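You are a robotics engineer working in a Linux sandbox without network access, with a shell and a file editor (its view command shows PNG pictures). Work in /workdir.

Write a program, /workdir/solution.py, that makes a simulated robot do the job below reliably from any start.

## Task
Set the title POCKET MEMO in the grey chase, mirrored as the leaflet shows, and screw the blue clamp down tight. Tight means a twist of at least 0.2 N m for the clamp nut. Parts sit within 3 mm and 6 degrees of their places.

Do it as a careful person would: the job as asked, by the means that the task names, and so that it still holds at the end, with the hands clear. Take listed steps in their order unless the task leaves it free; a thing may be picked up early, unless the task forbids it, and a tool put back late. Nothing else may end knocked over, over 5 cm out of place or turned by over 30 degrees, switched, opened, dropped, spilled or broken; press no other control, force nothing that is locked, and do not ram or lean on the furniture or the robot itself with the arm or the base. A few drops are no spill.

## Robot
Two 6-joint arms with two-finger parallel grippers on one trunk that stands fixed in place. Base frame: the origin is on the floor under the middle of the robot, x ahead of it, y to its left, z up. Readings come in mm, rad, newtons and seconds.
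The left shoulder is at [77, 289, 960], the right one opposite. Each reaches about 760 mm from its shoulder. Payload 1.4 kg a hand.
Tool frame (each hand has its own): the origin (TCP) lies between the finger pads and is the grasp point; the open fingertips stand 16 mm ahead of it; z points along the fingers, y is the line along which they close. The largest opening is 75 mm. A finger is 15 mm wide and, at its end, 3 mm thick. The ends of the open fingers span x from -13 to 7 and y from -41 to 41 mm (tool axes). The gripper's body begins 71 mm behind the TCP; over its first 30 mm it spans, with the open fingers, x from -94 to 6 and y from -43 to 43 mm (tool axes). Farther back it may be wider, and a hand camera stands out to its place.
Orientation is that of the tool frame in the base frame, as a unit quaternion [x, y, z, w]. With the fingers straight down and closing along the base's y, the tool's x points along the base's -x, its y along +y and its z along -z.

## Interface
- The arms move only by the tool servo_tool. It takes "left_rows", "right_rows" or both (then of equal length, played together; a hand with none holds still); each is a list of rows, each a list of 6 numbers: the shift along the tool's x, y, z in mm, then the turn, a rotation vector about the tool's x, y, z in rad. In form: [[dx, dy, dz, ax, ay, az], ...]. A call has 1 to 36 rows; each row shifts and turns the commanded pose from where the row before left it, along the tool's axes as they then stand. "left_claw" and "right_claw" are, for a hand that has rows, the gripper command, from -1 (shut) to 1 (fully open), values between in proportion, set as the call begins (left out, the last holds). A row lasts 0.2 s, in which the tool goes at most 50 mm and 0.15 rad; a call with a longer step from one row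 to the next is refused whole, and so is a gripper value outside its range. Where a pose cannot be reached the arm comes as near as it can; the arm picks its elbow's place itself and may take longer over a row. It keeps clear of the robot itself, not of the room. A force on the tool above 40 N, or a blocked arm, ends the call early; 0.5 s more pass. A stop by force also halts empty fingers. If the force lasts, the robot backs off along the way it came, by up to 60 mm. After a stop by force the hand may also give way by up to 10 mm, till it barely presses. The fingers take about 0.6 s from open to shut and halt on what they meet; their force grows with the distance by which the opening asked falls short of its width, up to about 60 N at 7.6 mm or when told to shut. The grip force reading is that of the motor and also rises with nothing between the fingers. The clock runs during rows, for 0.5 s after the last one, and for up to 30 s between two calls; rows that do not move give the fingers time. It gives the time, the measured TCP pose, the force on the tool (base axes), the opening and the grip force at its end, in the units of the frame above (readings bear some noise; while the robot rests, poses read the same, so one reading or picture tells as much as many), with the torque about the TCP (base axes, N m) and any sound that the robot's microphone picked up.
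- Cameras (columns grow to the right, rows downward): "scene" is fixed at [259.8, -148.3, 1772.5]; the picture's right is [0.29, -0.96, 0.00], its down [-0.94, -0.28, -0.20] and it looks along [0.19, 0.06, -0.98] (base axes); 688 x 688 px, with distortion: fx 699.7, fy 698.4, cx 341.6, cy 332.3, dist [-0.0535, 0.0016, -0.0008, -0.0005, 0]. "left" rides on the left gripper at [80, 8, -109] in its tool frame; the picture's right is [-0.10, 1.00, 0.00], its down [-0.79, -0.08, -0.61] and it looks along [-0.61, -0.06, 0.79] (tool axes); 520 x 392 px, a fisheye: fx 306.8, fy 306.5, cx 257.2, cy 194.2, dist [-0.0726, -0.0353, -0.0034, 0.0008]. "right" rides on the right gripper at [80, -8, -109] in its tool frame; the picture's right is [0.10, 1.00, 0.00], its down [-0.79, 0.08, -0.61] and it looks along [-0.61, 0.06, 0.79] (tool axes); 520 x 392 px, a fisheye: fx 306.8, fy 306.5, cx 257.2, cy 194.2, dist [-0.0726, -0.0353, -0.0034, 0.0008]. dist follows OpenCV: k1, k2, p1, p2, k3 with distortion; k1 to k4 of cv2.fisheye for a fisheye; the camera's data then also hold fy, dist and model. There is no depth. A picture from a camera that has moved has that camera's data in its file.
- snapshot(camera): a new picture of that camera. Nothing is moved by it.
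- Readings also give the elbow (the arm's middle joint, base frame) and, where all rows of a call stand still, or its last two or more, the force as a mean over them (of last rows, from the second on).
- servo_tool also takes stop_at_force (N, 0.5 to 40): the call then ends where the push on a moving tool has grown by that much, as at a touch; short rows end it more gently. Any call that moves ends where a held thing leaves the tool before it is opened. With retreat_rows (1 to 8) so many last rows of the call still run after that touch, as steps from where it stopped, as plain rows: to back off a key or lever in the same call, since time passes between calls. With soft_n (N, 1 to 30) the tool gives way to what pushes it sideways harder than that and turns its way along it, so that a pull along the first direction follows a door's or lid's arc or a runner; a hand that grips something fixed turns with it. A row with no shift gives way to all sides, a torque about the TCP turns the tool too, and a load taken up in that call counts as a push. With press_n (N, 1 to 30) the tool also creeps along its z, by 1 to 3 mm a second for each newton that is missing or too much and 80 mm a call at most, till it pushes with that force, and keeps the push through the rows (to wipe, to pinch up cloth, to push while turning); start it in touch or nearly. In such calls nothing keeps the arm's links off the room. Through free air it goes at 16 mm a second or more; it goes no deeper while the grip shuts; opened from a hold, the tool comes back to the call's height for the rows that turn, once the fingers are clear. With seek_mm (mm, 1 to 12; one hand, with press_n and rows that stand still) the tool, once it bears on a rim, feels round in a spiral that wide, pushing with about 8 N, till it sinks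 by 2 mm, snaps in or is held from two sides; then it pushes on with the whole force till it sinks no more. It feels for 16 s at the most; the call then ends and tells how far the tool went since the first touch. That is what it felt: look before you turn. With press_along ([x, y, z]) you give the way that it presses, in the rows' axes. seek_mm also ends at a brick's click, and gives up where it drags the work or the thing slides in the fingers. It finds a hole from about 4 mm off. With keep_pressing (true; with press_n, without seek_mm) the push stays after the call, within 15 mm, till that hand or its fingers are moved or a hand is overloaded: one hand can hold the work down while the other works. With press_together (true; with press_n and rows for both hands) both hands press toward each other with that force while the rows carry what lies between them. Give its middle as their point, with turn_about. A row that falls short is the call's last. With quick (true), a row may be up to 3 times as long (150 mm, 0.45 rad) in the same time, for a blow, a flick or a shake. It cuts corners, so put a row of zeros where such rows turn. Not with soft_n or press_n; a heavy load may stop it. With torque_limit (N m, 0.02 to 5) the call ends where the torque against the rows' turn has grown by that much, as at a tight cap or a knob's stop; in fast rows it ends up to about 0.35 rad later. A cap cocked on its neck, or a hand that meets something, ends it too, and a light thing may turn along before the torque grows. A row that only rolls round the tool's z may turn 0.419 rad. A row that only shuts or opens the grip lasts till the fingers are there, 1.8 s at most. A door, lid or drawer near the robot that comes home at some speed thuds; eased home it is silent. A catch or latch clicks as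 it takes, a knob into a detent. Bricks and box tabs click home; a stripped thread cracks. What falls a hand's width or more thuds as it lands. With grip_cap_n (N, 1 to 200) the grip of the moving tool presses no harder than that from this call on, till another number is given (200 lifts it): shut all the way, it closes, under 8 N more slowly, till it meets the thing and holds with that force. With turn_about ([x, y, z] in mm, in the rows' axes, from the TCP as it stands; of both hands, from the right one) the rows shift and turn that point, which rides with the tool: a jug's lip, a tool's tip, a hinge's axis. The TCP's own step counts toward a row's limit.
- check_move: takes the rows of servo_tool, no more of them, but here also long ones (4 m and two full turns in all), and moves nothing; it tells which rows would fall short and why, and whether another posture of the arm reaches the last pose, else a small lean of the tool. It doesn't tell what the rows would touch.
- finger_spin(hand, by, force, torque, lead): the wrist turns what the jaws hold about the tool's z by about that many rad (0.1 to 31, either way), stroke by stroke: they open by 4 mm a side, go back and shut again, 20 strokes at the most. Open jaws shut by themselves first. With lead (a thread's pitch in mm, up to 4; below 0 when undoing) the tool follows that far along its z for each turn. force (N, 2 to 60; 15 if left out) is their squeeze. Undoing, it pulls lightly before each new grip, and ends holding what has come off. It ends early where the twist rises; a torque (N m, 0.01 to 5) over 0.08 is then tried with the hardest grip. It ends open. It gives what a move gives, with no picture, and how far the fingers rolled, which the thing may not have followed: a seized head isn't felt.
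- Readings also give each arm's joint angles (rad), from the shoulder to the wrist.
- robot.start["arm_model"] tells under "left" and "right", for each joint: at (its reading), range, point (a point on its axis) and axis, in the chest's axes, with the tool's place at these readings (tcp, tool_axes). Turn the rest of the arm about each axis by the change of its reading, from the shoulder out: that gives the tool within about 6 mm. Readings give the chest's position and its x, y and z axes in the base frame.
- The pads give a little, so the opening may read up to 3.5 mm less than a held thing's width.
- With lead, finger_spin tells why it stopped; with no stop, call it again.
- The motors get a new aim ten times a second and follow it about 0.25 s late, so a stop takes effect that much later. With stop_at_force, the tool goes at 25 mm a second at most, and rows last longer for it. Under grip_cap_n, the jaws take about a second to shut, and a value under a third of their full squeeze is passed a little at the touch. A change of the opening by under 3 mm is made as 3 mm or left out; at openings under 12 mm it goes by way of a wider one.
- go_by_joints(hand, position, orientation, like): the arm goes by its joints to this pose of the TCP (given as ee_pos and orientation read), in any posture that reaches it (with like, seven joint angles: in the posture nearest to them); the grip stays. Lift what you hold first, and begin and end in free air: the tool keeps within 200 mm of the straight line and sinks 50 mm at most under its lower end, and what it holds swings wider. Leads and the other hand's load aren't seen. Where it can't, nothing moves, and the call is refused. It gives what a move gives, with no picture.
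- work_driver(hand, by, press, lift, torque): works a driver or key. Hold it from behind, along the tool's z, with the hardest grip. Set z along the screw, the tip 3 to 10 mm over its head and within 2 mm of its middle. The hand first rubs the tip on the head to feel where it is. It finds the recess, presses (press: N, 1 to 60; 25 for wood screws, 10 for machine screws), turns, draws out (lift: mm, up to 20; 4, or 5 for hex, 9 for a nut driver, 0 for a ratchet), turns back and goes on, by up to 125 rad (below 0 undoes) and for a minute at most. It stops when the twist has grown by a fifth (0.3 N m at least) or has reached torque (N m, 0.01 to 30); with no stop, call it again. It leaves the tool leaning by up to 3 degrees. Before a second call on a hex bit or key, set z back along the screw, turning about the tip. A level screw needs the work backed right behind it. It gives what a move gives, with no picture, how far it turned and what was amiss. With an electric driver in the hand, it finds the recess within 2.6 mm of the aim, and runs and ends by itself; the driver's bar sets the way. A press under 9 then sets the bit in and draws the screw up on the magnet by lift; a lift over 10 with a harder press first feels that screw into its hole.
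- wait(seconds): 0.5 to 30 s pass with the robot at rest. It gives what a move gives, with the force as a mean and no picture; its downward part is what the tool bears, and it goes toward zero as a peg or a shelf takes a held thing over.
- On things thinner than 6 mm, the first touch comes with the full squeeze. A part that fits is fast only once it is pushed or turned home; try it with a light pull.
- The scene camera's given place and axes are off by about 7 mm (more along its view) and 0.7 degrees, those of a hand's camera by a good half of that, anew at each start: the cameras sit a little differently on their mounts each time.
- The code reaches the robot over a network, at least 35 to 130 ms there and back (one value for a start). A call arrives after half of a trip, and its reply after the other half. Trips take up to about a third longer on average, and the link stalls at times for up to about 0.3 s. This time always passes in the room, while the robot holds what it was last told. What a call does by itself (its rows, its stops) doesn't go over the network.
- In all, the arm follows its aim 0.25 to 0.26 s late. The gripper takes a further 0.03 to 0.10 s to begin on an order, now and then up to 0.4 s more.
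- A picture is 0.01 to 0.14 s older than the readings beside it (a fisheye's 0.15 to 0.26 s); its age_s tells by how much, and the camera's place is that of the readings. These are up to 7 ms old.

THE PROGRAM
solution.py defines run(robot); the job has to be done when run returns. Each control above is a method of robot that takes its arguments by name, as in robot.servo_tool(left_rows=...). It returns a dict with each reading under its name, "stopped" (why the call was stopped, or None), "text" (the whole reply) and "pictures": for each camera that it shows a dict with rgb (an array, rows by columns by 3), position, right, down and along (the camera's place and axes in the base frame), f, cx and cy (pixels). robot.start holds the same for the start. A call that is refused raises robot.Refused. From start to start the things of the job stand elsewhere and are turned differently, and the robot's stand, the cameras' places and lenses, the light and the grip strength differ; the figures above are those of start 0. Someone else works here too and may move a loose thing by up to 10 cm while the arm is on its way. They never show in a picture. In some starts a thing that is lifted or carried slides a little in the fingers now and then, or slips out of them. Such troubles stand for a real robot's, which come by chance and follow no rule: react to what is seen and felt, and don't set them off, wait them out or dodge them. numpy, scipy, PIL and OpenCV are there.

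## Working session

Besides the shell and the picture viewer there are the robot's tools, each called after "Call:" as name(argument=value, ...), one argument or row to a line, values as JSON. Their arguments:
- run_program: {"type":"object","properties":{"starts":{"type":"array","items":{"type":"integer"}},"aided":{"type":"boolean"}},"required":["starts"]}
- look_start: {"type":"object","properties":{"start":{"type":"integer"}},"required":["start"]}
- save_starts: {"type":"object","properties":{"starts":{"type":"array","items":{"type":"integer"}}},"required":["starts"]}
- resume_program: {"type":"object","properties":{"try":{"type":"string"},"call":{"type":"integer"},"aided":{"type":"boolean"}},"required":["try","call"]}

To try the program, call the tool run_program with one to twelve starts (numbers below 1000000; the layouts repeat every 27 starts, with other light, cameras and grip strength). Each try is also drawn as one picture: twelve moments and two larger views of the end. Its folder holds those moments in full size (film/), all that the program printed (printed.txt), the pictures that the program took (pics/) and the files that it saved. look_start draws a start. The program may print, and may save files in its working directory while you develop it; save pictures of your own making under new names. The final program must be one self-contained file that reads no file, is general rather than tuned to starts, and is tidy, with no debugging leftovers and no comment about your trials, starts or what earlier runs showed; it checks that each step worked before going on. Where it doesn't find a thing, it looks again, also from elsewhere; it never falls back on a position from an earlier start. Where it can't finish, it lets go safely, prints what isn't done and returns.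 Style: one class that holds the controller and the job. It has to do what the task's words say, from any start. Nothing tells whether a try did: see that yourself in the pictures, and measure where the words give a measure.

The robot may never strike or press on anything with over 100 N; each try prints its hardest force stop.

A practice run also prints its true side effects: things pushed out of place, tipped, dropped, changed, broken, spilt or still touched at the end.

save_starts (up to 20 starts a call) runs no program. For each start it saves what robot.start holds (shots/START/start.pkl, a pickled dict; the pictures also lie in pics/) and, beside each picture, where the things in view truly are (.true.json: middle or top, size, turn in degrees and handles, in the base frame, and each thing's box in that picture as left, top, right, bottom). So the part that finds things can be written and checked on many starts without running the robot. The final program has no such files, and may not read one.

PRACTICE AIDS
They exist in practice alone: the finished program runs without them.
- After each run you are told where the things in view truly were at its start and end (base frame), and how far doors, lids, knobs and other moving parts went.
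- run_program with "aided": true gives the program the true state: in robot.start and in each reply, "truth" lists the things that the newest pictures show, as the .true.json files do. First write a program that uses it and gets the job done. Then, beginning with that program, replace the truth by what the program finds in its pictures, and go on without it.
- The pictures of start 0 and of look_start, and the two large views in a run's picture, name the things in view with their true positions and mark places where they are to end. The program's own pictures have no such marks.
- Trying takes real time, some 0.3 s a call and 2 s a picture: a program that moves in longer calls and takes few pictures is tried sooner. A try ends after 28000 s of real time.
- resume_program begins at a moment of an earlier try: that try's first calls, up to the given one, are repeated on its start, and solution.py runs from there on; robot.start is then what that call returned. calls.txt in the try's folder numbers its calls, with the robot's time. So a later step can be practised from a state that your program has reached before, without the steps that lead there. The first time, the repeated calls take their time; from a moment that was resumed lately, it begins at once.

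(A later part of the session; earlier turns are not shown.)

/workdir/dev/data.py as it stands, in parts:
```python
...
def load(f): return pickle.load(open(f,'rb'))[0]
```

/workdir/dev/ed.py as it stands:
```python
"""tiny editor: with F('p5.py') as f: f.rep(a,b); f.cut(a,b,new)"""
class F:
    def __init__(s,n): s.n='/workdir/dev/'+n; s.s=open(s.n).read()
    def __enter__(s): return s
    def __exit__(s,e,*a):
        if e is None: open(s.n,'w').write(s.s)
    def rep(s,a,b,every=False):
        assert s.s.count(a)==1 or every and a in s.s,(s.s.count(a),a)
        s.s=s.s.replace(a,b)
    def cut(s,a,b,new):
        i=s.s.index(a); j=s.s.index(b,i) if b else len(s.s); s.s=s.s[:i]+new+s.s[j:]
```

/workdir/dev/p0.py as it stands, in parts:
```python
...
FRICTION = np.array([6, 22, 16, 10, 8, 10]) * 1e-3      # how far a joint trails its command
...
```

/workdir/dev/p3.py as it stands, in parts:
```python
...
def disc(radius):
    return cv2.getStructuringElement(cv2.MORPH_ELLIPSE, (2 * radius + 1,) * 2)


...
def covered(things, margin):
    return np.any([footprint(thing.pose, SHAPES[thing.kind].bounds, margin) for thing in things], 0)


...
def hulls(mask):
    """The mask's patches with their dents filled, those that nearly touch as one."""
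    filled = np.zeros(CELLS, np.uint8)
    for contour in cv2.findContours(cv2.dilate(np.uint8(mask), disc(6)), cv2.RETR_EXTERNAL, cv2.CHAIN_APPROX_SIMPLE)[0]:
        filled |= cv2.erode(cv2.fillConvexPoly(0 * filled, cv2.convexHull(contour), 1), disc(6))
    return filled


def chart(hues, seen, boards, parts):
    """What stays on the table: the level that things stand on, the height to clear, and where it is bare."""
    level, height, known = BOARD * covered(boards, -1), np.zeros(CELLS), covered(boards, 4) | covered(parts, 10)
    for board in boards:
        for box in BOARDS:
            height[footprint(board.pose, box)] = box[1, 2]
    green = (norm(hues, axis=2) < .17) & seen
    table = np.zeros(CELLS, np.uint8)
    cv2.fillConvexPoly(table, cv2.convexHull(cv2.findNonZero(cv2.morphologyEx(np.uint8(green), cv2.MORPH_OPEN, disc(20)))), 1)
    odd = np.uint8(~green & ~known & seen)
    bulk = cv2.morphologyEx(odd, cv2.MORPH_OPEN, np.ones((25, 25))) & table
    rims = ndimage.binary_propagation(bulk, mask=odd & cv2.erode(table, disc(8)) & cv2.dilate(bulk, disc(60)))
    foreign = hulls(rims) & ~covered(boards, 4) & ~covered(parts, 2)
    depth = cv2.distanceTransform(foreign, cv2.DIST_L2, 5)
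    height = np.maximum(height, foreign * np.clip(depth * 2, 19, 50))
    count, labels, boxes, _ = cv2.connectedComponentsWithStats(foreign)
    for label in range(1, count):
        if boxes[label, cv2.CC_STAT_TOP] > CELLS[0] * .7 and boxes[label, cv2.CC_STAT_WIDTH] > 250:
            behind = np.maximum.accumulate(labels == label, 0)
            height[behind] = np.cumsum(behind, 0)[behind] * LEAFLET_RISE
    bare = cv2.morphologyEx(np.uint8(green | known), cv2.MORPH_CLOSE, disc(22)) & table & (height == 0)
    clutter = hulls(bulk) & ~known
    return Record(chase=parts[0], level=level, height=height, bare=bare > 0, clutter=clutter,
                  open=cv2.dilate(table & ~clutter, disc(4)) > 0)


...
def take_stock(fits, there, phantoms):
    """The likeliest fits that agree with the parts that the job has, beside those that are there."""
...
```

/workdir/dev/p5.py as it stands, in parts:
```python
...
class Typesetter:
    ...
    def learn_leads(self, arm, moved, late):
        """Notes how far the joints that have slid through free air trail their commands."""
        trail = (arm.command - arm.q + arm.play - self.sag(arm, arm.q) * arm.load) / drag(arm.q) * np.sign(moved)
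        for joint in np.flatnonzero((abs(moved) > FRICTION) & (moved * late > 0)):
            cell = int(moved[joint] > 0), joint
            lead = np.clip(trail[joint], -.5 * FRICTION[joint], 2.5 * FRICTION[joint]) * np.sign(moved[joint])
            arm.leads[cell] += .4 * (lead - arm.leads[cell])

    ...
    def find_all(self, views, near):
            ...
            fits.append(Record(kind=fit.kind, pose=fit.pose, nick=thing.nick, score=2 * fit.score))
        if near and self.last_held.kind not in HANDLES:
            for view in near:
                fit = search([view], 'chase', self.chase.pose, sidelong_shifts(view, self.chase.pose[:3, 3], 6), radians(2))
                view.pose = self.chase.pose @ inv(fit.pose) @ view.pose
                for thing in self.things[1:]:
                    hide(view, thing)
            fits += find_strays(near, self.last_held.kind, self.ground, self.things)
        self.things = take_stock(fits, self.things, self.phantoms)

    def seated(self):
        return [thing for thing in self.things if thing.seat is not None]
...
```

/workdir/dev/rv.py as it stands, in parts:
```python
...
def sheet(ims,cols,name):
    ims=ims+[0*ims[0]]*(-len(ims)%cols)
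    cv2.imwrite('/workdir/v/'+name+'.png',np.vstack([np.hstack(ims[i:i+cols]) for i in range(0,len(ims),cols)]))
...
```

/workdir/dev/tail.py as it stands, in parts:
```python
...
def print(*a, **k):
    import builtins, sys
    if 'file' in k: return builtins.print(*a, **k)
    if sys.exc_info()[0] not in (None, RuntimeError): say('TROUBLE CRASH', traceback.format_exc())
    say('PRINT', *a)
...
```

View /workdir/v/r.png

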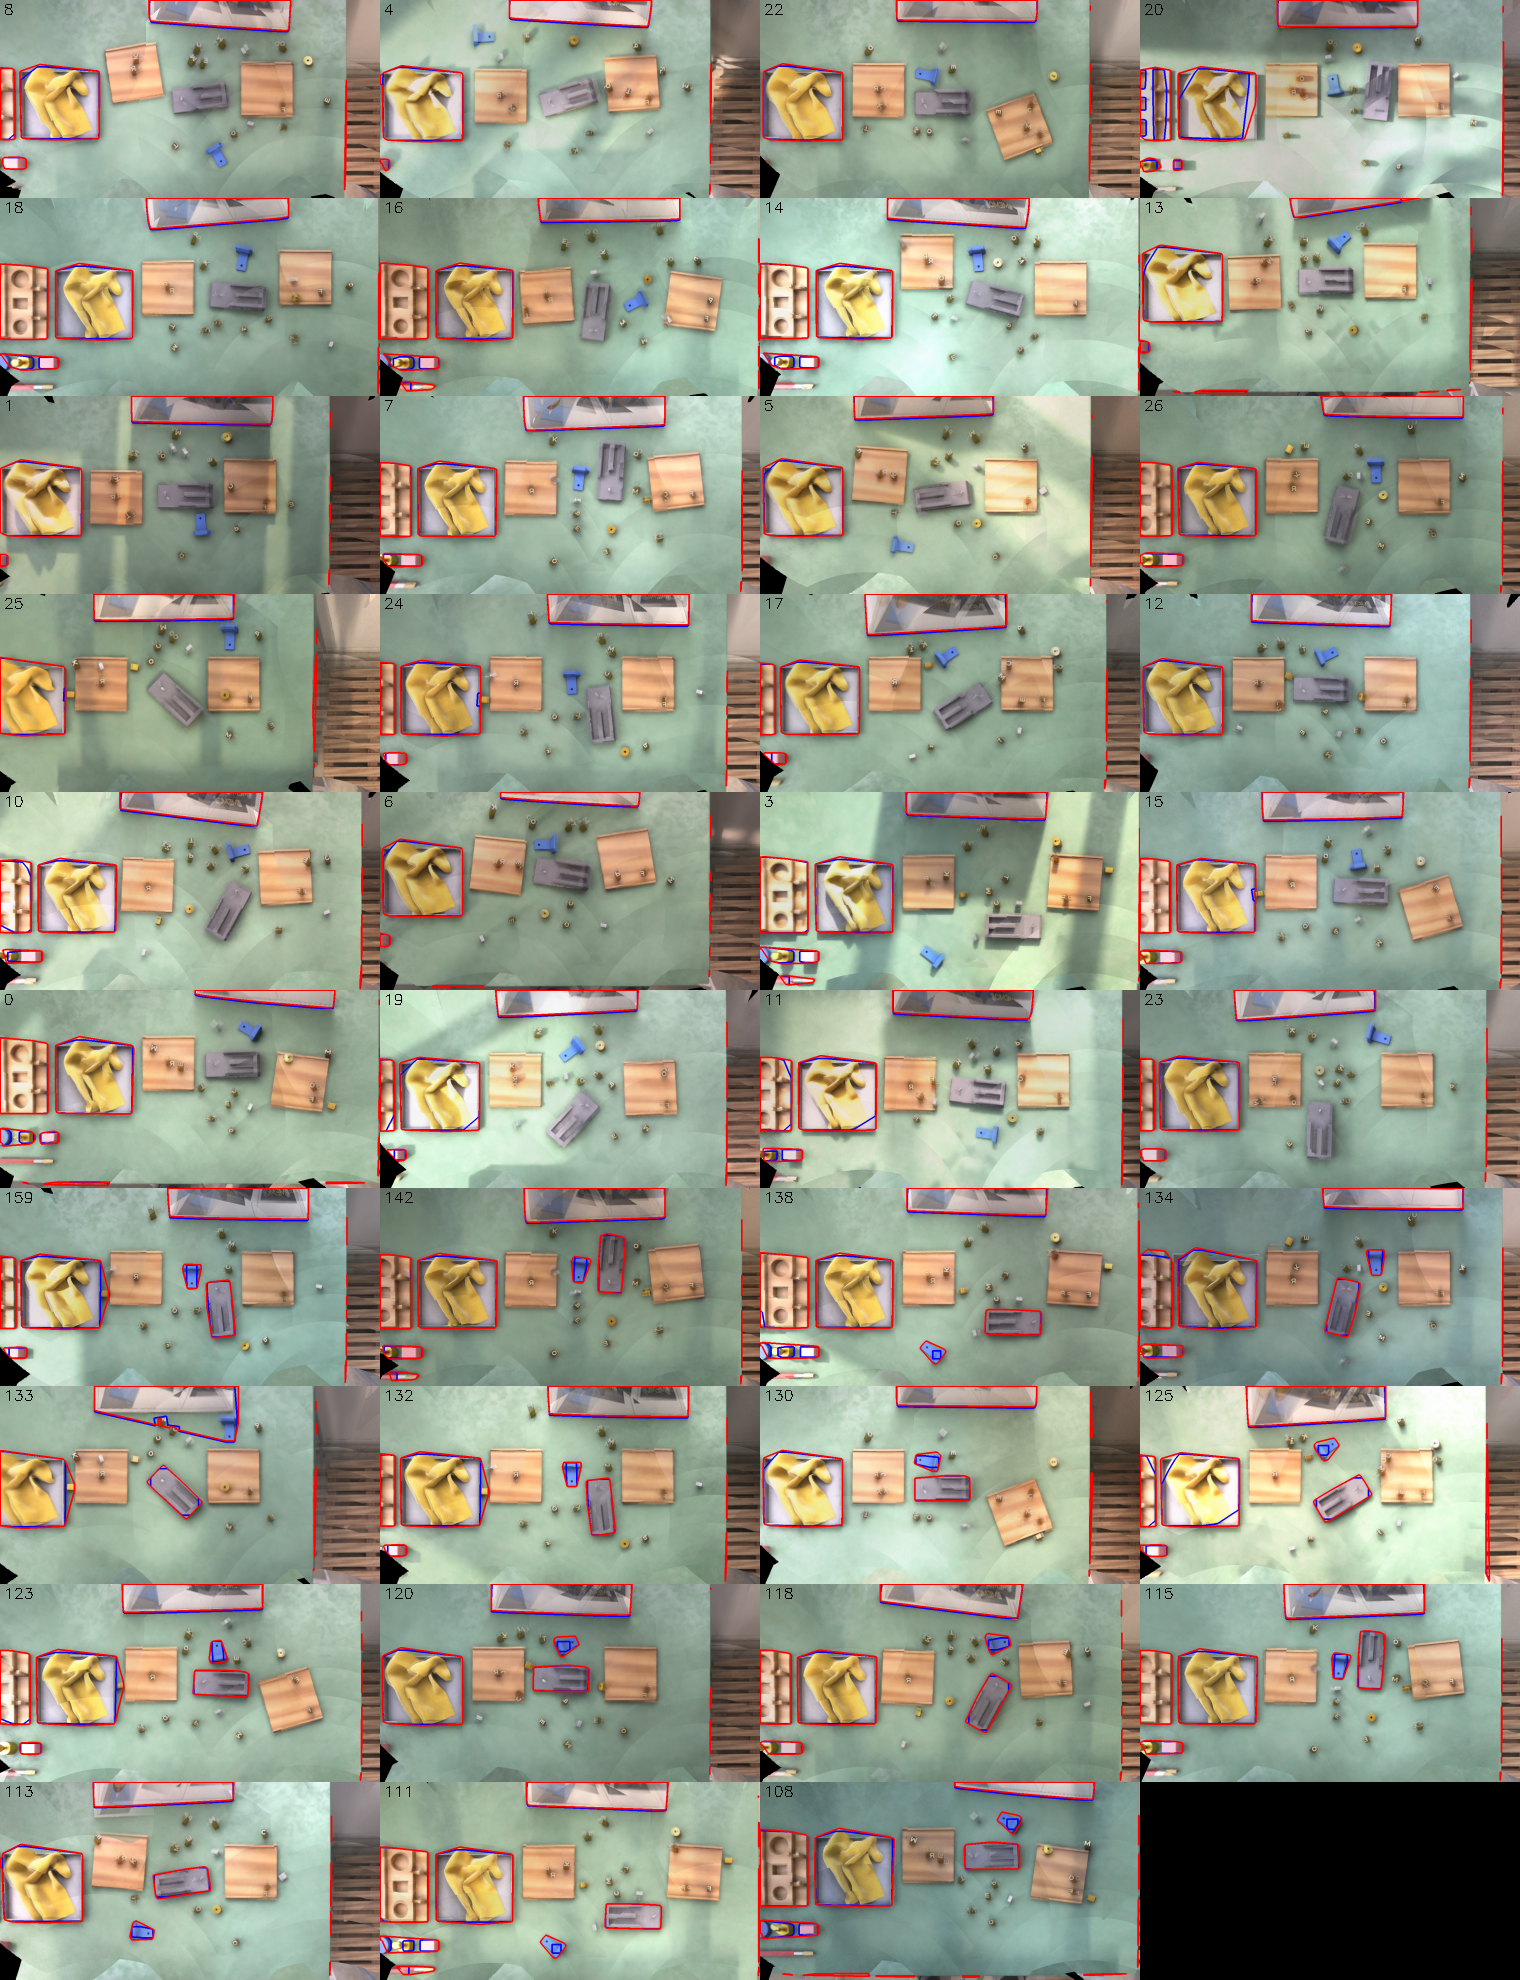

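```bash
cd /workdir/dev; cat > e.py <<'E'
from rv import *
ims=[]
for n in ('032_start20','009_start125','027_start19'):
    m=pickle.load(open('maps/%s.pkl'%n,'rb'));h=np.float32(m['hues'])
    a=m['top'][...,::-1].copy()
    b=np.uint8(np.clip(norm(h,axis=2)/.3*255,0,255));b=cv2.cvtColor(b,cv2.COLOR_GRAY2BGR);b[norm(h,axis=2)<.17,0]=0
    c=np.uint8(np.clip((h[...,0]+h[...,1])/.5*255,0,255));c=cv2.cvtColor(c,cv2.COLOR_GRAY2BGR)
    ims+=[x[::-1,::-1][150:550,:520] for x in (a,b,c)]
    if '20' in n: print(h[200,880:1000:5].T.round(2),h[160:200:2,950].T.round(2))
sheet(ims,3,'r')
E
python3 e.py
```

```text
[[ 0.1   0.1   0.1   0.09  0.02 -0.03 -0.03 -0.03 -0.02  0.04  0.12  0.13  0.13  0.13  0.13  0.13  0.13  0.13  0.15  0.22  0.25  0.26  0.28  0.28]
 [ 0.06  0.06  0.06  0.06  0.01 -0.01  0.   -0.   -0.    0.04  0.1   0.09  0.08  0.08  0.07  0.06  0.02 -0.08 -0.38 -0.58 -0.6  -0.61 -0.6  -0.6 ]] [[-0.03 -0.03 -0.03 -0.03 -0.02 -0.01  0.01  0.06  0.1   0.12  0.13  0.13  0.13  0.13  0.13  0.13  0.13  0.13  0.13  0.13]
 [-0.03 -0.04 -0.05 -0.05 -0.04 -0.04 -0.02  0.03  0.07  0.09  0.1   0.09  0.09  0.09  0.08  0.08  0.08  0.08  0.08  0.08]]
```

View /workdir/v/r.png

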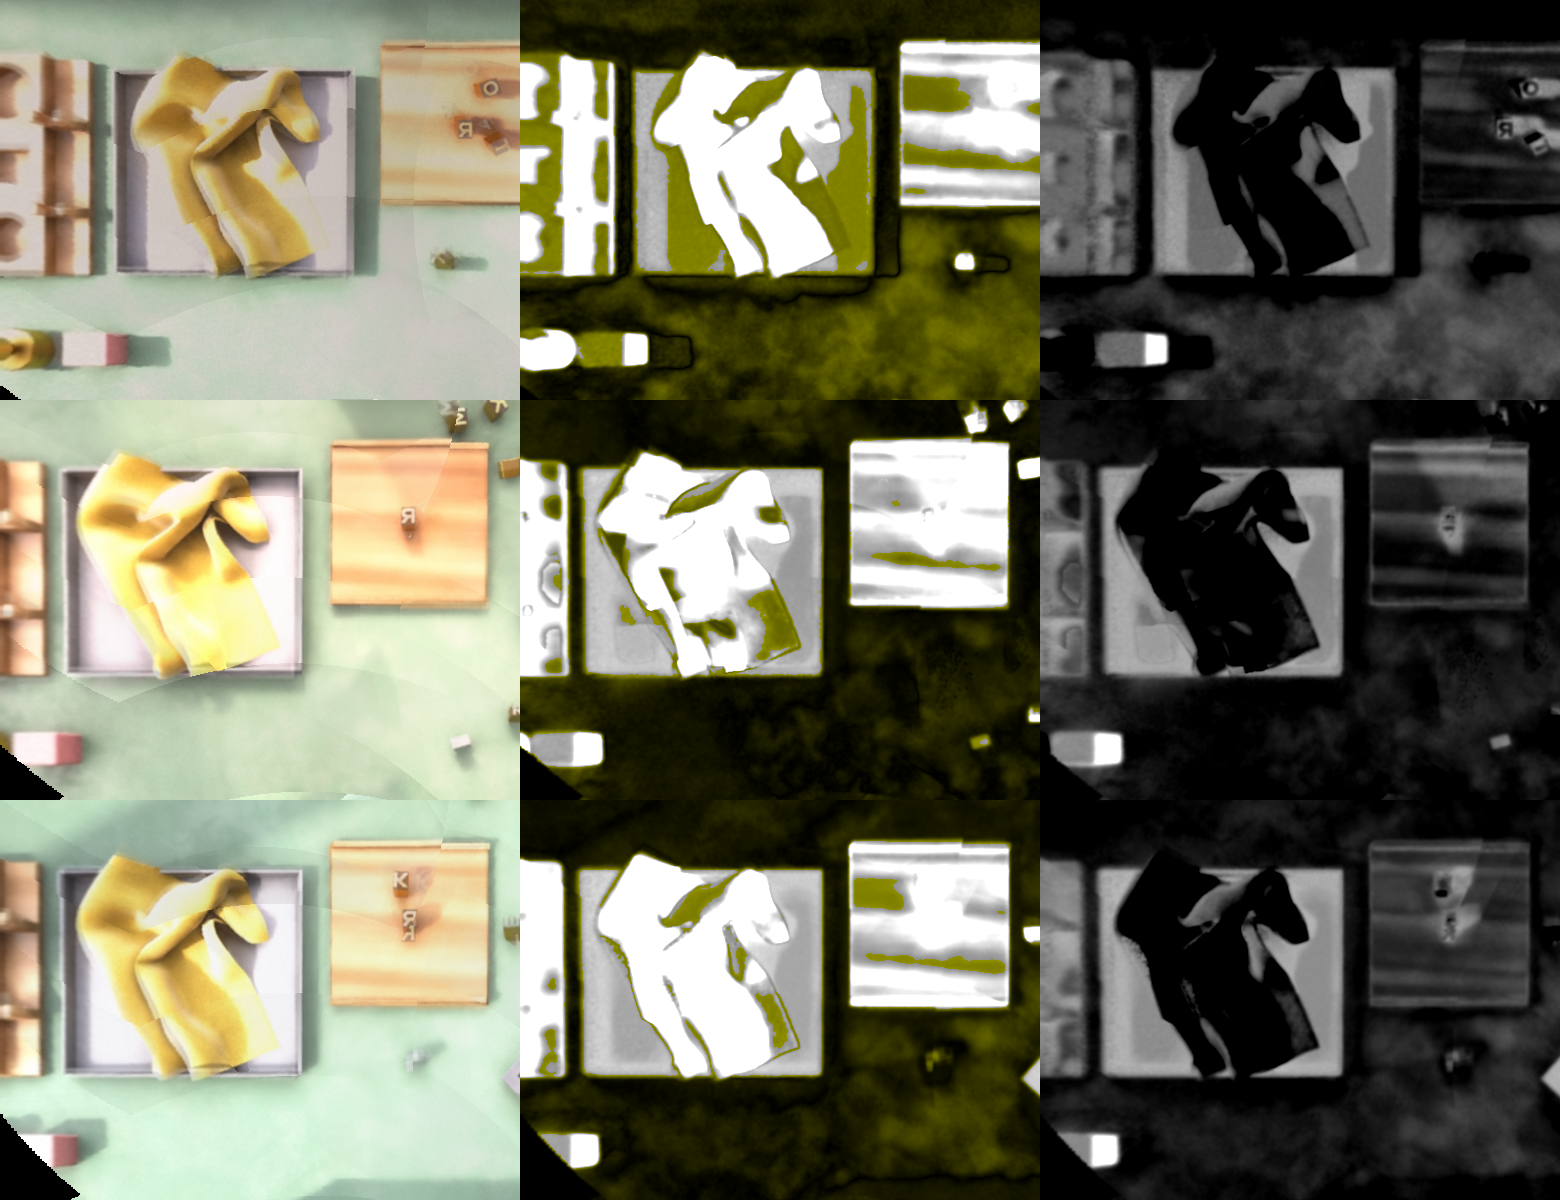

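```bash
cd /workdir/dev; cat > a.py <<'E'
from ed import F
with F('p3.py') as f:
    f.rep('''    odd = np.uint8(~green & ~known & seen)
    bulk = cv2.morphologyEx(odd, cv2.MORPH_OPEN, np.ones((25, 25))) & table
    rims = ndimage.binary_propagation(bulk, mask=odd & cv2.erode(table, disc(8)) & cv2.dilate(bulk, disc(60)))
    foreign = hulls(rims) & ~covered(boards, 4) & ~covered(parts, 2)
''','''    bulk = cv2.morphologyEx(np.uint8(~green & ~known & seen), cv2.MORPH_OPEN, np.ones((25, 25))) & table
    faint = (norm(hues, axis=2) > .145) & ~known & seen & cv2.erode(table, disc(8)) & cv2.dilate(bulk, np.ones((101, 101)))
    foreign = hulls(ndimage.binary_propagation(bulk, mask=faint)) & ~covered(boards, 4) & ~covered(parts, 2)
''')
with F('p5.py') as f:
    f.rep('''        self.things = take_stock(fits, self.things, self.phantoms)
''','''        self.things = take_stock(fits, self.things, self.phantoms)
        self.ground = chart(hues, seen, boards, self.things)
''')
    f.rep('''-.5 * FRICTION[joint], 2.5 * FRICTION[joint]''','''.2 * FRICTION[joint], 1.7 * FRICTION[joint]''')
E
python3 a.py
cat > e.py <<'E'
from rv import *
seen_=set();ims=[]
for f in sorted(glob.glob('maps/*.pkl'))[::-1]:
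    m=pickle.load(open(f,'rb'));n=int(f.split('start')[1][:-4])
    if n in seen_ or n>100: continue
    seen_.add(n);h=np.float32(m['hues'])
    g=chart(h,m['seen'],m['boards'],m['things'])
    a=m['top'][...,::-1].copy()
    for k,col in ((g.clutter,(255,0,0)),(g.height>12,(0,0,255))):
        cv2.drawContours(a,cv2.findContours(np.uint8(k),cv2.RETR_LIST,cv2.CHAIN_APPROX_NONE)[0],-1,col,2)
    a=cv2.resize(a[::-1,::-1][:450,:950],None,fx=.4,fy=.4,interpolation=cv2.INTER_AREA);cv2.putText(a,str(n),(3,14),0,.5,(0,0,0),1);ims.append(a)
sheet(ims,4,'r')
E
python3 e.py
```

```text
(no output)
```

View /workdir/v/r.png

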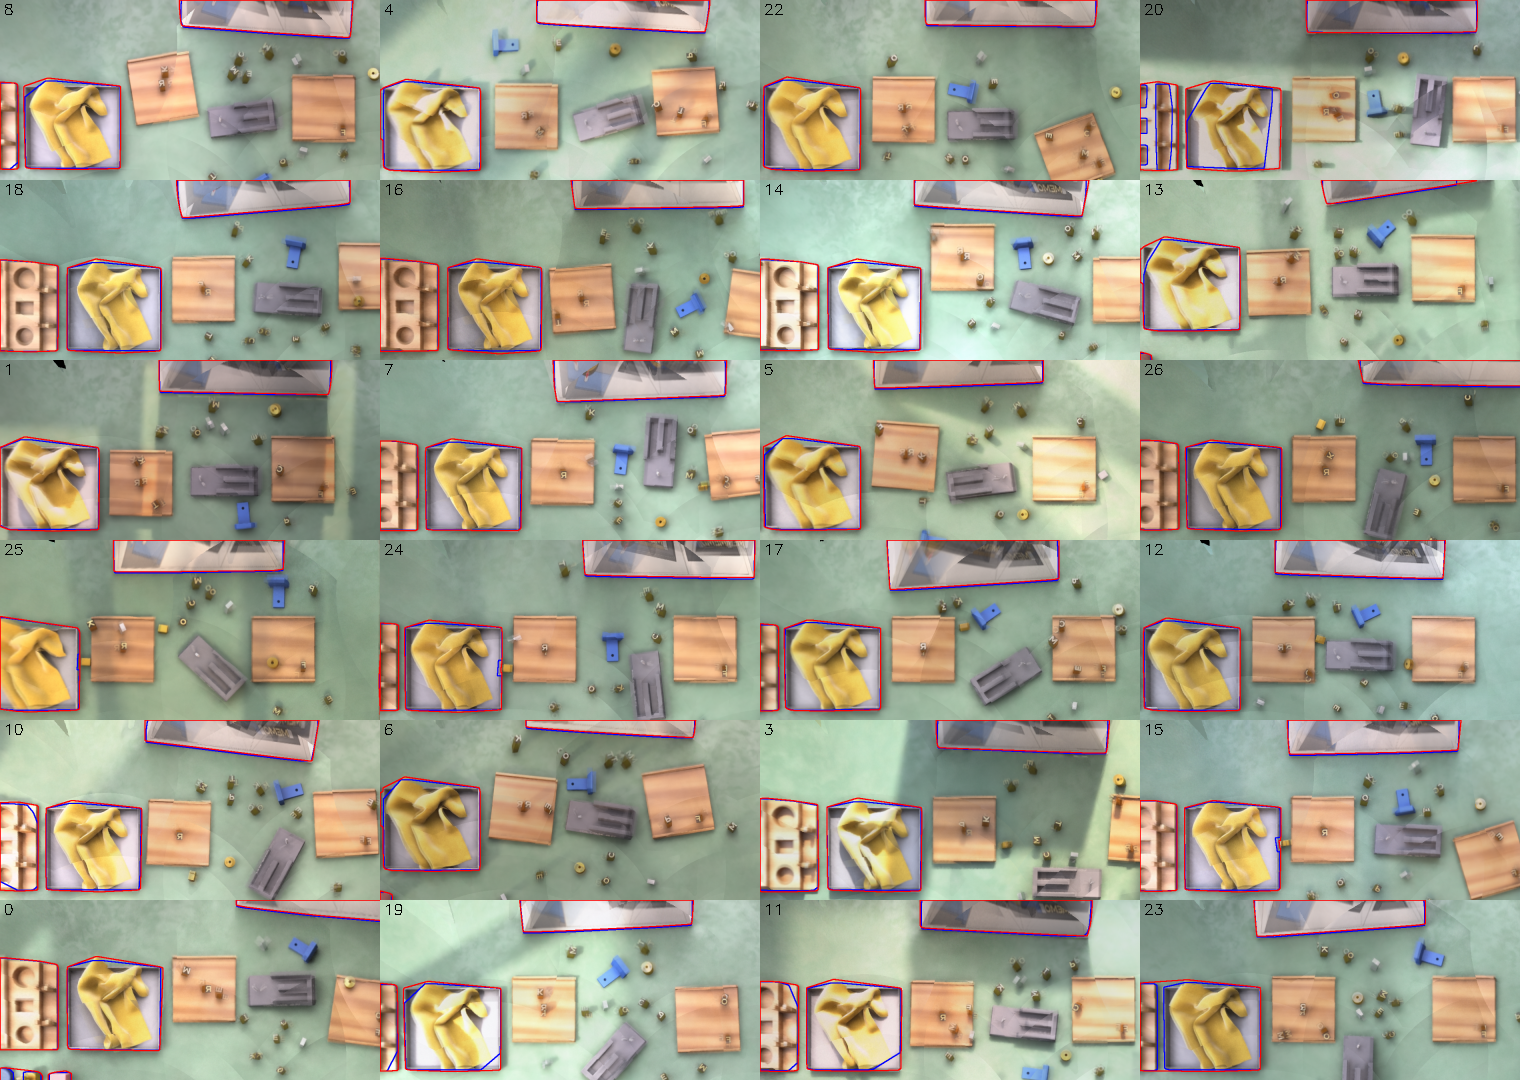

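```bash
cd /workdir/dev; ./d 032 8 | grep -B4 "TROUBLE" | cut -c1-170 | head -60
```

```text
275 p051 fill C ======== call 188
275 p051 take C left (614.5 43.6 751.1 y165.1 t0.1) tool (607.0 45.6 764.8 y165.1 t45.0) open 38 cost 2.2 call 188
285 p052 track C 0.61/83 (611.7 45.3 750.0 y165.1 t0.1) T:c [-0.7 -2.3 2. ] y166 t0
287 p052 glide miss [-0.1 -0.9 0.3|0.1 0.1 -0.1]
289 p053 TROUBLE the C is not where it was lastfit 0.51/32
--
369 p080 fill C ======== call 271
369 p080 take C left (613.3 43.8 751.2 y166.0 t0.3) tool (605.7 45.7 764.9 y166.0 t45.0) open 38 cost 6.1 call 271
408 p081 track C 0.60/85 (611.3 46.2 750.3 y165.6 t0.0) T:c [-0.3 -3.2 1.7] y166 t0
410 p081 glide miss [0.9 0.2 2.3|-0.3 -0.4 0.2]
411 p082 TROUBLE the C is not where it was lastfit 0.55/33
--
490 p109 fill C ======== call 351
490 p109 take C left (613.8 43.7 751.1 y165.8 t0.3) tool (606.3 45.6 764.8 y165.8 t45.0) open 38 cost 10.1 call 351
528 p110 track C 0.70/86 (610.8 46.8 750.0 y165.0 t0.1) T:c [ 0.2 -3.8 2. ] y166 t0
531 p110 glide miss [-0.3 -0.3 -0.5|-0.1 0.1 -0.3]
533 p111 TROUBLE the C is not where it was lastfit 0.56/32
--
613 p138 fill C ======== call 434
613 p138 take block left (618.1 42.3 746.4 y-64.4 t89.9) tool (613.0 43.8 757.6 y163.5 t45.0) open 38 cost 14.5 call 434
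655 p139 track block 0.37/50 (618.9 43.4 746.7 y-128.9 t90.0) T:c [-7.9 -0.4 5.3] y166 t0
657 p139 glide miss [1.6 -0.8 3.7|-0.4 -0.7 -0.1]
658 p140 TROUBLE the block is not where it was lastfit 0.00/0
--
776 p168 track C 0.65/85 (611.0 45.6 750.1 y164.7 t0.1) T:c [-0. -2.6 1.9] y166 t0
778 p168 glide miss [-1.6 1.7 -2.1|0.5 0.4 -0.0]
778 p169 track C 0.61/85 (610.5 45.5 751.2 y164.4 t0.1) T:c [ 0.5 -2.5 0.8] y166 t0
781 p169 glide miss [-2.5 1.8 -3.4|0.2 0.6 -0.0]
782 p170 TROUBLE the C is not where it was lastfit 0.57/34
--
860 p197 fill C ======== call 598
860 p197 take block left (618.3 42.6 746.3 y-6.6 t89.9) tool (613.2 43.9 757.5 y165.2 t45.0) open 38 cost 22.5 call 598
897 p198 track block 0.44/51 (621.0 43.3 747.7 y-70.5 t90.0) T:c [-10. -0.3 4.3] y166 t0
899 p198 glide miss [-1.2 0.7 -1.8|0.2 0.4 -0.1]
900 p199 TROUBLE the block is not where it was lastfit 0.00/0
--
1688 p329 glide miss [8.5 0.2 1.6|-0.1 -1.5 0.1]
1689 p330 track nut 0.60/62 (580.2 -294.2 746.4 y60.1 t0.1) T:nu [-5.2 1.2 -0.4] y-153 t0
1691 p330 glide miss [4.4 -0.2 4.4|-0.0 -0.8 -0.0]
1693 p330 glide miss [-1.0 -0.3 0.7|0.0 0.2 -0.1]
1694 p331 TROUBLE the nut is not where it was lastfit 0.10/68
```

```bash
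cd /workdir/dev; python3 rv.py 032_start8 52 53 168 170 -s 0 -k 1 -c 2; ./d 032 8 200 232 | cut -c1-170; ./d 032 8 326 332
```

```text
981 p226 find_all call 680
981 p226 fill C ======== call 680
981 p226 take C left (613.8 43.6 751.0 y165.4 t0.2) tool (606.3 45.6 764.8 y165.4 t45.0) open 38 cost 26.1 call 680
1019 p227 track C 0.68/85 (610.9 46.3 750.0 y164.5 t0.0) T:c [ 0.1 -3.3 2. ] y166 t0
1022 p227 glide miss [0.2 -0.8 1.3|-0.3 0.3 -0.0]
1023 p228 track C 0.60/35 (610.1 46.6 750.5 y167.3 t0.1) T:c [ 0.9 -3.6 1.5] y166 t0
1026 p228 glide miss [-0.1 -0.9 2.4|-0.1 -0.5 -0.0] load 0.4
1027 p229 check_grip 0.53/35 w16.0 at [ 0.8 -0.1 16.5] pitch -45.0 T:c [-2.4 -2. 0.6] y164 t1
1027 p229 put (318.4 -130.4 763.8 y121.0 t44.8)
1032 p230 check_grip 0.58/35 w16.0 at [ 0.8 -0.1 15.9] pitch -44.9 T:c [-1. -3.9 0.9] y120 t0
1035 p230 glide miss [0.0 0.5 -0.9|-0.2 -0.1 0.1] load 0.4
1039 p230 glide miss [0.3 -0.7 0.3|-0.2 -0.3 -0.0]
1040 p231 track C 0.68/114 (322.3 -137.4 750.8 y119.9 t0.2) T:c [-0.3 -3.6 1.2] y121 t0
1040 p231 take C right (322.3 -137.4 750.8 y119.9 t0.0) tool (323.5 -139.6 768.0 y119.9 t0.0) open 32 cost 0.0 call 702
1050 p232 track C 0.74/104 (323.1 -140.2 751.6 y120.7 t0.1) T:c [-1.1 -0.8 0.4] y121 t0
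1052 p232 glide miss [0.0 1.3 0.5|-0.2 0.2 -0.3]
1670 p326 track nut 0.76/71 (585.5 -298.2 746.5 y60.1 t0.1) T:nu [-7.5 2.2 -0.5] y-152 t0
1672 p326 glide miss [3.9 -1.1 1.5|0.0 -0.9 -0.0]
1673 p327 track nut 0.62/67 (584.8 -298.3 746.5 y60.1 t0.1) T:nu [-6.8 2.3 -0.5] y-152 t0
1676 p327 glide miss [-6.4 0.4 -8.2|0.1 1.6 -0.0]
1678 p327 glide miss [5.9 -0.4 1.2|-0.1 -1.3 -0.0]
1679 p328 track nut 0.57/65 (584.4 -296.6 746.6 y60.1 t0.1) T:nu [-7.4 1.6 -0.6] y-152 t0
1681 p328 glide miss [-3.6 0.2 -6.5|0.0 1.0 -0.0]
1683 p328 glide miss [-1.8 0.2 1.5|0.1 0.4 0.1]
1684 p329 track nut 0.61/71 (580.9 -295.1 746.4 y60.1 t0.1) T:nu [-4.9 1.1 -0.4] y-153 t0
1686 p329 glide miss [0.3 -0.2 1.2|0.0 -0.2 -0.0]
1688 p329 glide miss [8.5 0.2 1.6|-0.1 -1.5 0.1]
1689 p330 track nut 0.60/62 (580.2 -294.2 746.4 y60.1 t0.1) T:nu [-5.2 1.2 -0.4] y-153 t0
1691 p330 glide miss [4.4 -0.2 4.4|-0.0 -0.8 -0.0]
1693 p330 glide miss [-1.0 -0.3 0.7|0.0 0.2 -0.1]
1694 p331 TROUBLE the nut is not where it was lastfit 0.10/68
1694 p331 PRINT Looking again: the nut is not where it was
1698 p331 glide miss [2.8 -0.0 3.5|-0.0 -0.7 0.0]
```

View /workdir/v/r.png

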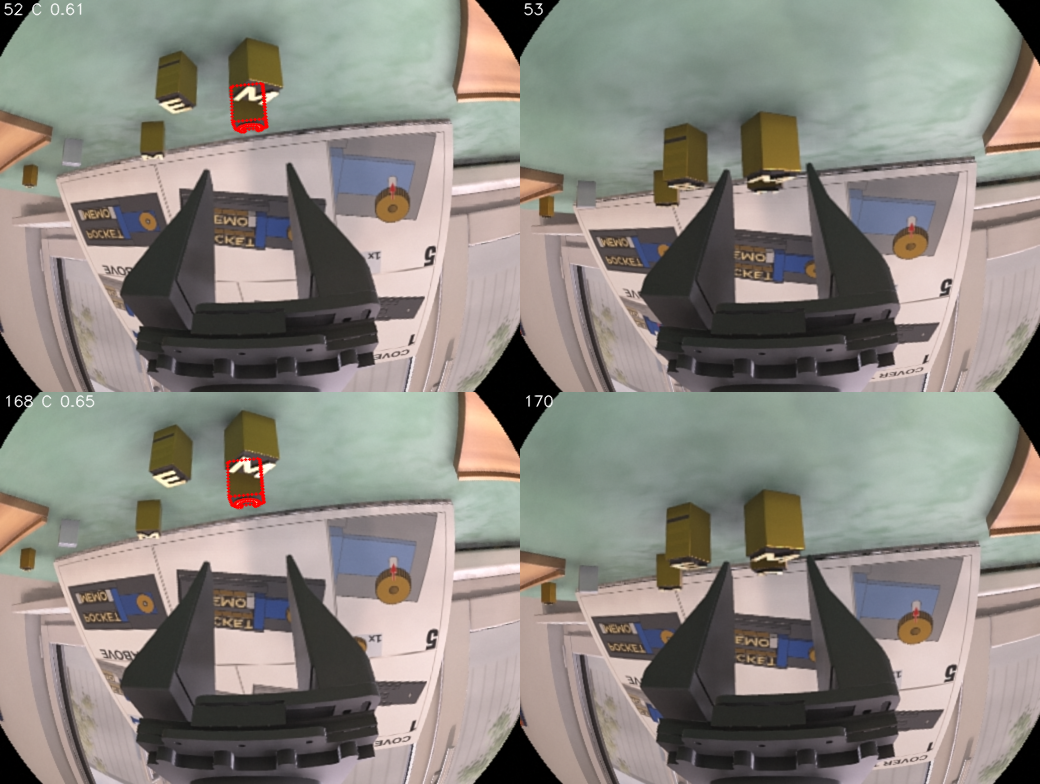

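```bash
cd /workdir/dev; ./d 032 8 322 326; ./d 032 8 356 366;  python3 rv.py 032_start8 325 326 327 330 -s 0 -k 1 -c 2; cat p2.py | sed -n 1,143p
```

```text
1635 p322 check_grip 0.63/127 w27.8 at [19.1 0. 6.7] pitch -0.4 T:cla [-3.3 -2. 0.6] y-132 t0
1635 p322 track chase 0.44/516 (305.3 -29.6 753.8 y-133.5 t0.3) T:cha [-2.3 -1.4 1.2] y-133 t0
1635 p322 sight [-40.6 -0.2 26.8|-0.1 0.1 0.7]
1649 p322 SAYS servo_tool {'press_n': 4, 'seek_mm': 5} the right tool went since the first touch: [-0.5, -1.3, -10.0]|stopped in row 2 (right hand): it sank and bears aga
1651 p323 check_grip 0.57/127 w27.8 at [19.1 0. 6.6] pitch -0.5 T:cla [-3. -2.5 0.5] y-133 t3
1651 p323 track chase 0.44/492 (305.5 -29.3 753.6 y-133.5 t0.2) T:cha [-2.5 -1.7 1.4] y-133 t0
1651 p323 sight [-39.8 0.1 16.1|-2.3 -1.3 0.6]
1653 p323 glide miss [-1.0 -0.8 -1.8|-0.3 -0.1 0.3] load 0.8
1653 p323 steer to [-38.5 0. 8. ] lack [ 1.3 -0.1 -1.8]
1657 p323 glide miss [0.4 -0.1 -1.6|-0.2 0.2 -0.0]
1658 p324 track chase 0.50/499 (305.6 -29.3 753.8 y-133.2 t0.2) T:cha [-2.6 -1.7 1.2] y-133 t0
1658 p324 track clamp 0.71/148 (333.0 -0.8 763.8 y-133.6 t0.1) T:cla [-3. -2.2 0.2] y-134 t0
1658 p324 confirm clamp OFF [-1.1 0.4 0.0|0.0 0.0 0.0]
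1658 p324 fill nut ======== call 1142
1658 p324 take nut right (579.5 -295.5 746.5 y60.1 t0.0) tool (579.5 -295.5 759.0 y60.1 t0.0) open 40 cost 0.0 call 1142
1667 p325 track nut 0.69/71 (584.2 -297.8 746.6 y60.1 t0.0) T:nu [-6.2 1.8 -0.6] y-152 t0
1668 p325 glide miss [-3.7 -0.8 -1.8|0.1 1.0 0.1]
1670 p326 track nut 0.76/71 (585.5 -298.2 746.5 y60.1 t0.1) T:nu [-7.5 2.2 -0.5] y-152 t0
1672 p326 glide miss [3.9 -1.1 1.5|0.0 -0.9 -0.0]
1774 p358 find_all call 1242
1774 p358 fill nut ======== call 1242
1774 p358 take nut right (568.7 -292.7 751.0 y60.0 t0.0) tool (568.7 -292.7 763.5 y60.0 t0.0) open 40 cost 0.0 call 1242
1814 p359 track nut 0.69/71 (575.0 -293.7 746.3 y60.0 t0.1) T:nu [-3. 1.7 -0.3] y-155 t0
1816 p359 glide miss [3.2 -1.5 3.4|0.0 -0.5 0.1]
1817 p360 track nut 0.72/71 (575.9 -293.5 746.4 y60.0 t0.1) T:nu [-3.9 1.5 -0.4] y-155 t0
1819 p360 glide miss [-3.5 -0.3 -1.4|0.1 0.6 -0.2]
1820 p361 track nut 0.60/71 (575.2 -294.0 746.4 y60.0 t0.1) T:nu [-3.2 2. -0.4] y-155 t0
1822 p361 glide miss [0.8 0.4 1.5|-0.0 -0.2 0.0]
1824 p361 glide miss [-2.9 -0.3 -0.3|0.1 0.2 -0.1]
1825 p362 track nut 0.62/71 (575.4 -293.7 746.4 y60.0 t0.1) T:nu [-3.4 1.7 -0.4] y-155 t0
1828 p362 glide miss [0.2 0.3 1.8|-0.0 -0.4 0.1] load 0.4
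1829 p363 check_grip 0.75/50 w24.6 at [-2.5 0.1 13.6] pitch -0.4 T:nu [-5.2 2.6 -0. ] y-156 t0
1837 p364 check_grip 0.66/50 w24.6 at [-2.4 0.1 13.4] pitch -0.8 T:nu [-3.4 -2.7 1.5] y10 t1
1837 p364 track chase 0.53/670 (305.1 -29.1 753.8 y-133.5 t0.2) T:cha [-2.1 -1.9 1.2] y-133 t0
1837 p364 sight [-58.7 1.0 57.7|-0.2 -0.3 -0.2]
1839 p364 glide miss [-2.0 -1.3 -1.4|-0.3 0.4 -0.0] load 0.4
1839 p364 steer to [-57.6 0.6 25.5] lack [ 2.5 -0.6 -1.4]
1840 p365 check_grip 0.65/50 w24.6 at [-2.3 0.1 13.3] pitch -0.9 T:nu [-3.2 -2.6 2.5] y11 t1
1840 p365 track chase 0.52/646 (304.9 -29.5 753.4 y-133.5 t0.3) T:cha [-1.9 -1.5 1.6] y-133 t0
1840 p365 sight [-60.3 0.9 27.3|0.3 0.6 0.1]
1843 p365 glide miss [0.4 -0.4 -0.7|-0.2 0.2 -0.1] load 0.4
1844 p366 check_grip 0.68/49 w24.6 at [-2.3 0.1 13.2] pitch -1.2 T:nu [-3.1 -2.4 1.4] y11 t1
1844 p366 track chase 0.52/654 (305.0 -29.4 753.8 y-133.5 t0.1) T:cha [-2. -1.6 1.2] y-133 t0
1844 p366 sight [-60.7 0.4 57.9|0.1 0.5 0.2]
1846 p366 glide miss [-0.6 -1.4 -0.1|-0.5 0.3 -0.0] load 0.4
1846 p366 steer to [-57.6 0.6 25.5] lack [ 1.5 0.5 -0.2]


# ---------------------------------------------------------------- calibration

def toned(rgb):
    return cv2.GaussianBlur(np.float32((rgb / 130) ** 1.3 * 100), (0, 0), .5)


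def fit_mount(views, mount):
    """The camera's true pose on the hand, from the outline of the open fingers."""
    view = Record(**vars(views[0]))
    view.tone = toned(np.percentile([other.rgb for other in views], 70, axis=0))
    view.free, view.field, view.pose = np.ones_like(view.free), None, mount
    shifts = grid(span(11, .7), span(11, .7), span(10, 2)).reshape(-1, 3) @ mount[:3, :3].T
    support, _ = sweep([view], 'fingers', np.eye(4), [0], shifts)
    fit = refine([view], 'fingers', frame(p=shifts[support.argmax()]), loose(4, 4, .4, .4))
    return inv(fit.pose) @ mount if fit.score > .55 else None


def aim(view):
    """Sets the camera's pose from the arm's model, with its change by the arm's errors and slack."""
    arm, count = view.arm, len(ERRORS)
    trials = np.r_[arm.errors, view.slack] + 1e-4 * np.eye(count + 7, count + 6, -1)
    poses = true_tool(arm.hand, view.q + trials[:, count:], trials[:, :count]) @ arm.mount
    view.pose, view.change = poses[0], between(poses[0], poses[1:]).T / 1e-4


def adjust(views, marks, blurs):
    """Fits the arms' errors, the views' slack and the things' poses to the marks, in ever sharper rounds."""
    arms, things = ({id(item): item for item in items}.values()
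                    for items in ([view.arm for view in views], [mark.thing for mark in marks]))
    for thing in things:
        thing.step = between(thing.guess, thing.pose)
    unknowns = ([(arm.errors, arm.learnt, arm.doubt) for arm in arms] + [(view.slack, 0 * SLACK, SLACK) for view in views]
                + [(thing.step, 0 * thing.step, np.diag(thing.spread)) for thing in things])
    ends = np.cumsum([len(values) for values, _, _ in unknowns])
    cells = {id(values): np.arange(end - len(values), end) for (values, _, _), end in zip(unknowns, ends)}
    for blur in blurs:
        now, expected, doubt = map(np.concatenate, zip(*unknowns))
        matrix, vector = np.diag(doubt ** -2), (expected - now) / doubt ** 2
        for mark in marks:
            view, thing = mark.view, mark.thing
            gap, change = misfit(mark, thing.pose)
            swing = np.cross(view.change[3:].T, thing.pose[:3, 3] - view.pose[:3, 3]).T
            change = change @ np.hstack([-view.change - np.vstack([swing, 0 * swing]), np.eye(6)])
            weights = mark.weights * min(.7, 50 / mark.weights.sum())
            weighted = change.T * weights / (blur ** 2 + np.average(gap ** 2, weights=weights))
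            index = np.concatenate([cells[id(values)] for values in (view.arm.errors, view.slack, thing.step)])
            matrix[np.ix_(index, index)] += weighted @ change
            vector[index] += weighted @ gap
        step = np.linalg.solve(matrix, vector)
        for values, _, _ in unknowns:
            values += step[cells[id(values)]]
        for view in views:
            aim(view)
        for thing in things:
            thing.pose = nudged(thing.guess, thing.step)


def sighted(sighting, height):
    """Where a glyph that was seen would be at this height."""
    eye, pose = sighting.view.pose[:3, 3], sighting.view.pose @ sighting.local
    return frame(about(Z, heading(pose[:3, 0])), eye + (pose[:3, 3] - eye) * (height - eye[2]) / (pose[2, 3] - eye[2]))


def gather(sightings, reach):
    """Joins the sightings of each glyph to a standing letter with its marks."""
    things, top = [], TABLE + BOARD / 2 + TYPE_HEIGHT
    for sighting in sorted(sightings, key=lambda sighting: -sighting.score):
        pose = shifted(sighted(sighting, top), -TYPE_HEIGHT / 2 * Z)
        round_glyph = sighting.kind == 'O'
        alike = [thing for thing in things if thing.kind == sighting.kind and apart(thing.pose, pose) < reach
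                 and (round_glyph or abs(between(thing.pose, pose)[5]) < .35)]
        thing = min(alike, key=lambda thing: apart(thing.pose, pose), default=None)
        if thing is None:
            thing = Record(kind=sighting.kind, pose=pose, guess=pose, spread=loose(40, 5, .01, 10), marks=[], score=0)
            things.append(thing)
        if all(mark.view is not sighting.view for mark in thing.marks):
            points = np.array([X, -X, Y, -Y] * 2) * (0 if round_glyph else 4)
            thing.score += sighting.score - .68
            thing.marks.append(Record(view=sighting.view, thing=thing, points=points + Z * TYPE_HEIGHT / 2,
                                      pixels=project(sighting.view, points, sighting.view.pose @ sighting.local),
                                      normals=np.repeat(np.eye(2), 4, 0), weights=np.ones(8)))
    return sorted(things, key=lambda thing: -thing.score)


def apart(A, B):
    return norm(A[..., :2, 3] - B[..., :2, 3], axis=-1)


def corners(box):
    return grid(*zip(*box)).reshape(-1, 3)


def extent(kind, pose):
    """The heights of a part's lowest and highest point."""
    if kind == 'nut':
        return pose[2, 3] + np.array([-1, 1]) * (NUT_RADIUS * norm(pose[:2, 2]) + NUT_HEIGHT / 2 * abs(pose[2, 2]))
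    return np.sort(carry(pose, corners(SHAPES[kind].bounds))[:, 2])[[0, -1]]


def rested(kind, pose, levels):
    """The pose with the part's lowest point on the nearest of these levels."""
    return shifted(pose, Z * min(np.subtract(levels, extent(kind, pose)[0]), key=abs))


def around(things, pose, reach=110):
    return [thing for thing in things if 3 < norm(thing.pose[:3, 3] - pose[:3, 3]) < reach]


def edge_marks(views, things):
    """The things' edges in each view that shows them well."""
    marks, shifts = [], grid(span(3, 1), span(3, 1), [0]).reshape(-1, 3)
    for thing in things:
        others = around(things, thing.pose)
        for view in views:
            if norm(thing.pose[:3, 3] - view.pose[:3, 3]) > 330:
                continue
            support, count = sweep([view], thing.kind, thing.pose, [0], shifts, others)
            if count.max() > .3 * len(SHAPES[thing.kind].points):
                fit = refine([view], thing.kind, shifted(thing.pose, shifts[support.argmax()]), loose(2, 1.5, .7, 2), others)
                marks += [Record(thing=thing, **vars(mark)) for mark in fit.marks if fit.score > .45]
    return marks


def calibrate(views, levels):
    """Learns the arms' errors from the letters that stand about on these levels, and returns those letters."""
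    for reach, kinds in ((45, 'PCKEMRF'), (20, GLYPHS), (9, GLYPHS)):
        sightings = [one for view in views for one in read_letters(view, TABLE + BOARD / 2 + TYPE_HEIGHT)]
        letters = [thing for thing in gather([one for one in sightings if one.kind in kinds], reach)
                   if thing.score > (.5 if thing.kind == 'T' else .2) and len(thing.marks) > 1]
        adjust(views, [mark for thing in letters for mark in thing.marks], np.geomspace(reach / 2, 1, 6))
    marks = edge_marks(views, letters)
    adjust(views, marks, (1, 1))
    heights, offsets = np.array([thing.pose[2, 3] - TYPE_HEIGHT / 2 for thing in letters]), span(5, .25)
    misses = abs(heights - offsets[:, None] - levels[:, None, None]).min(0)
    offset = offsets[(np.minimum(misses, 2).sum(1) + (offsets / 3) ** 2).argmin()]
    for thing in letters:
        thing.guess = rested(thing.kind, shifted(thing.pose, -offset * Z), levels)
        thing.spread = loose(10, .3 if abs(thing.guess[2, 3] + offset - thing.pose[2, 3]) < 2 else 5, .01, 10)
    adjust(views, marks, (1, 1))
    adjust(views, edge_marks(views, letters), (1, 1))
    return letters
```

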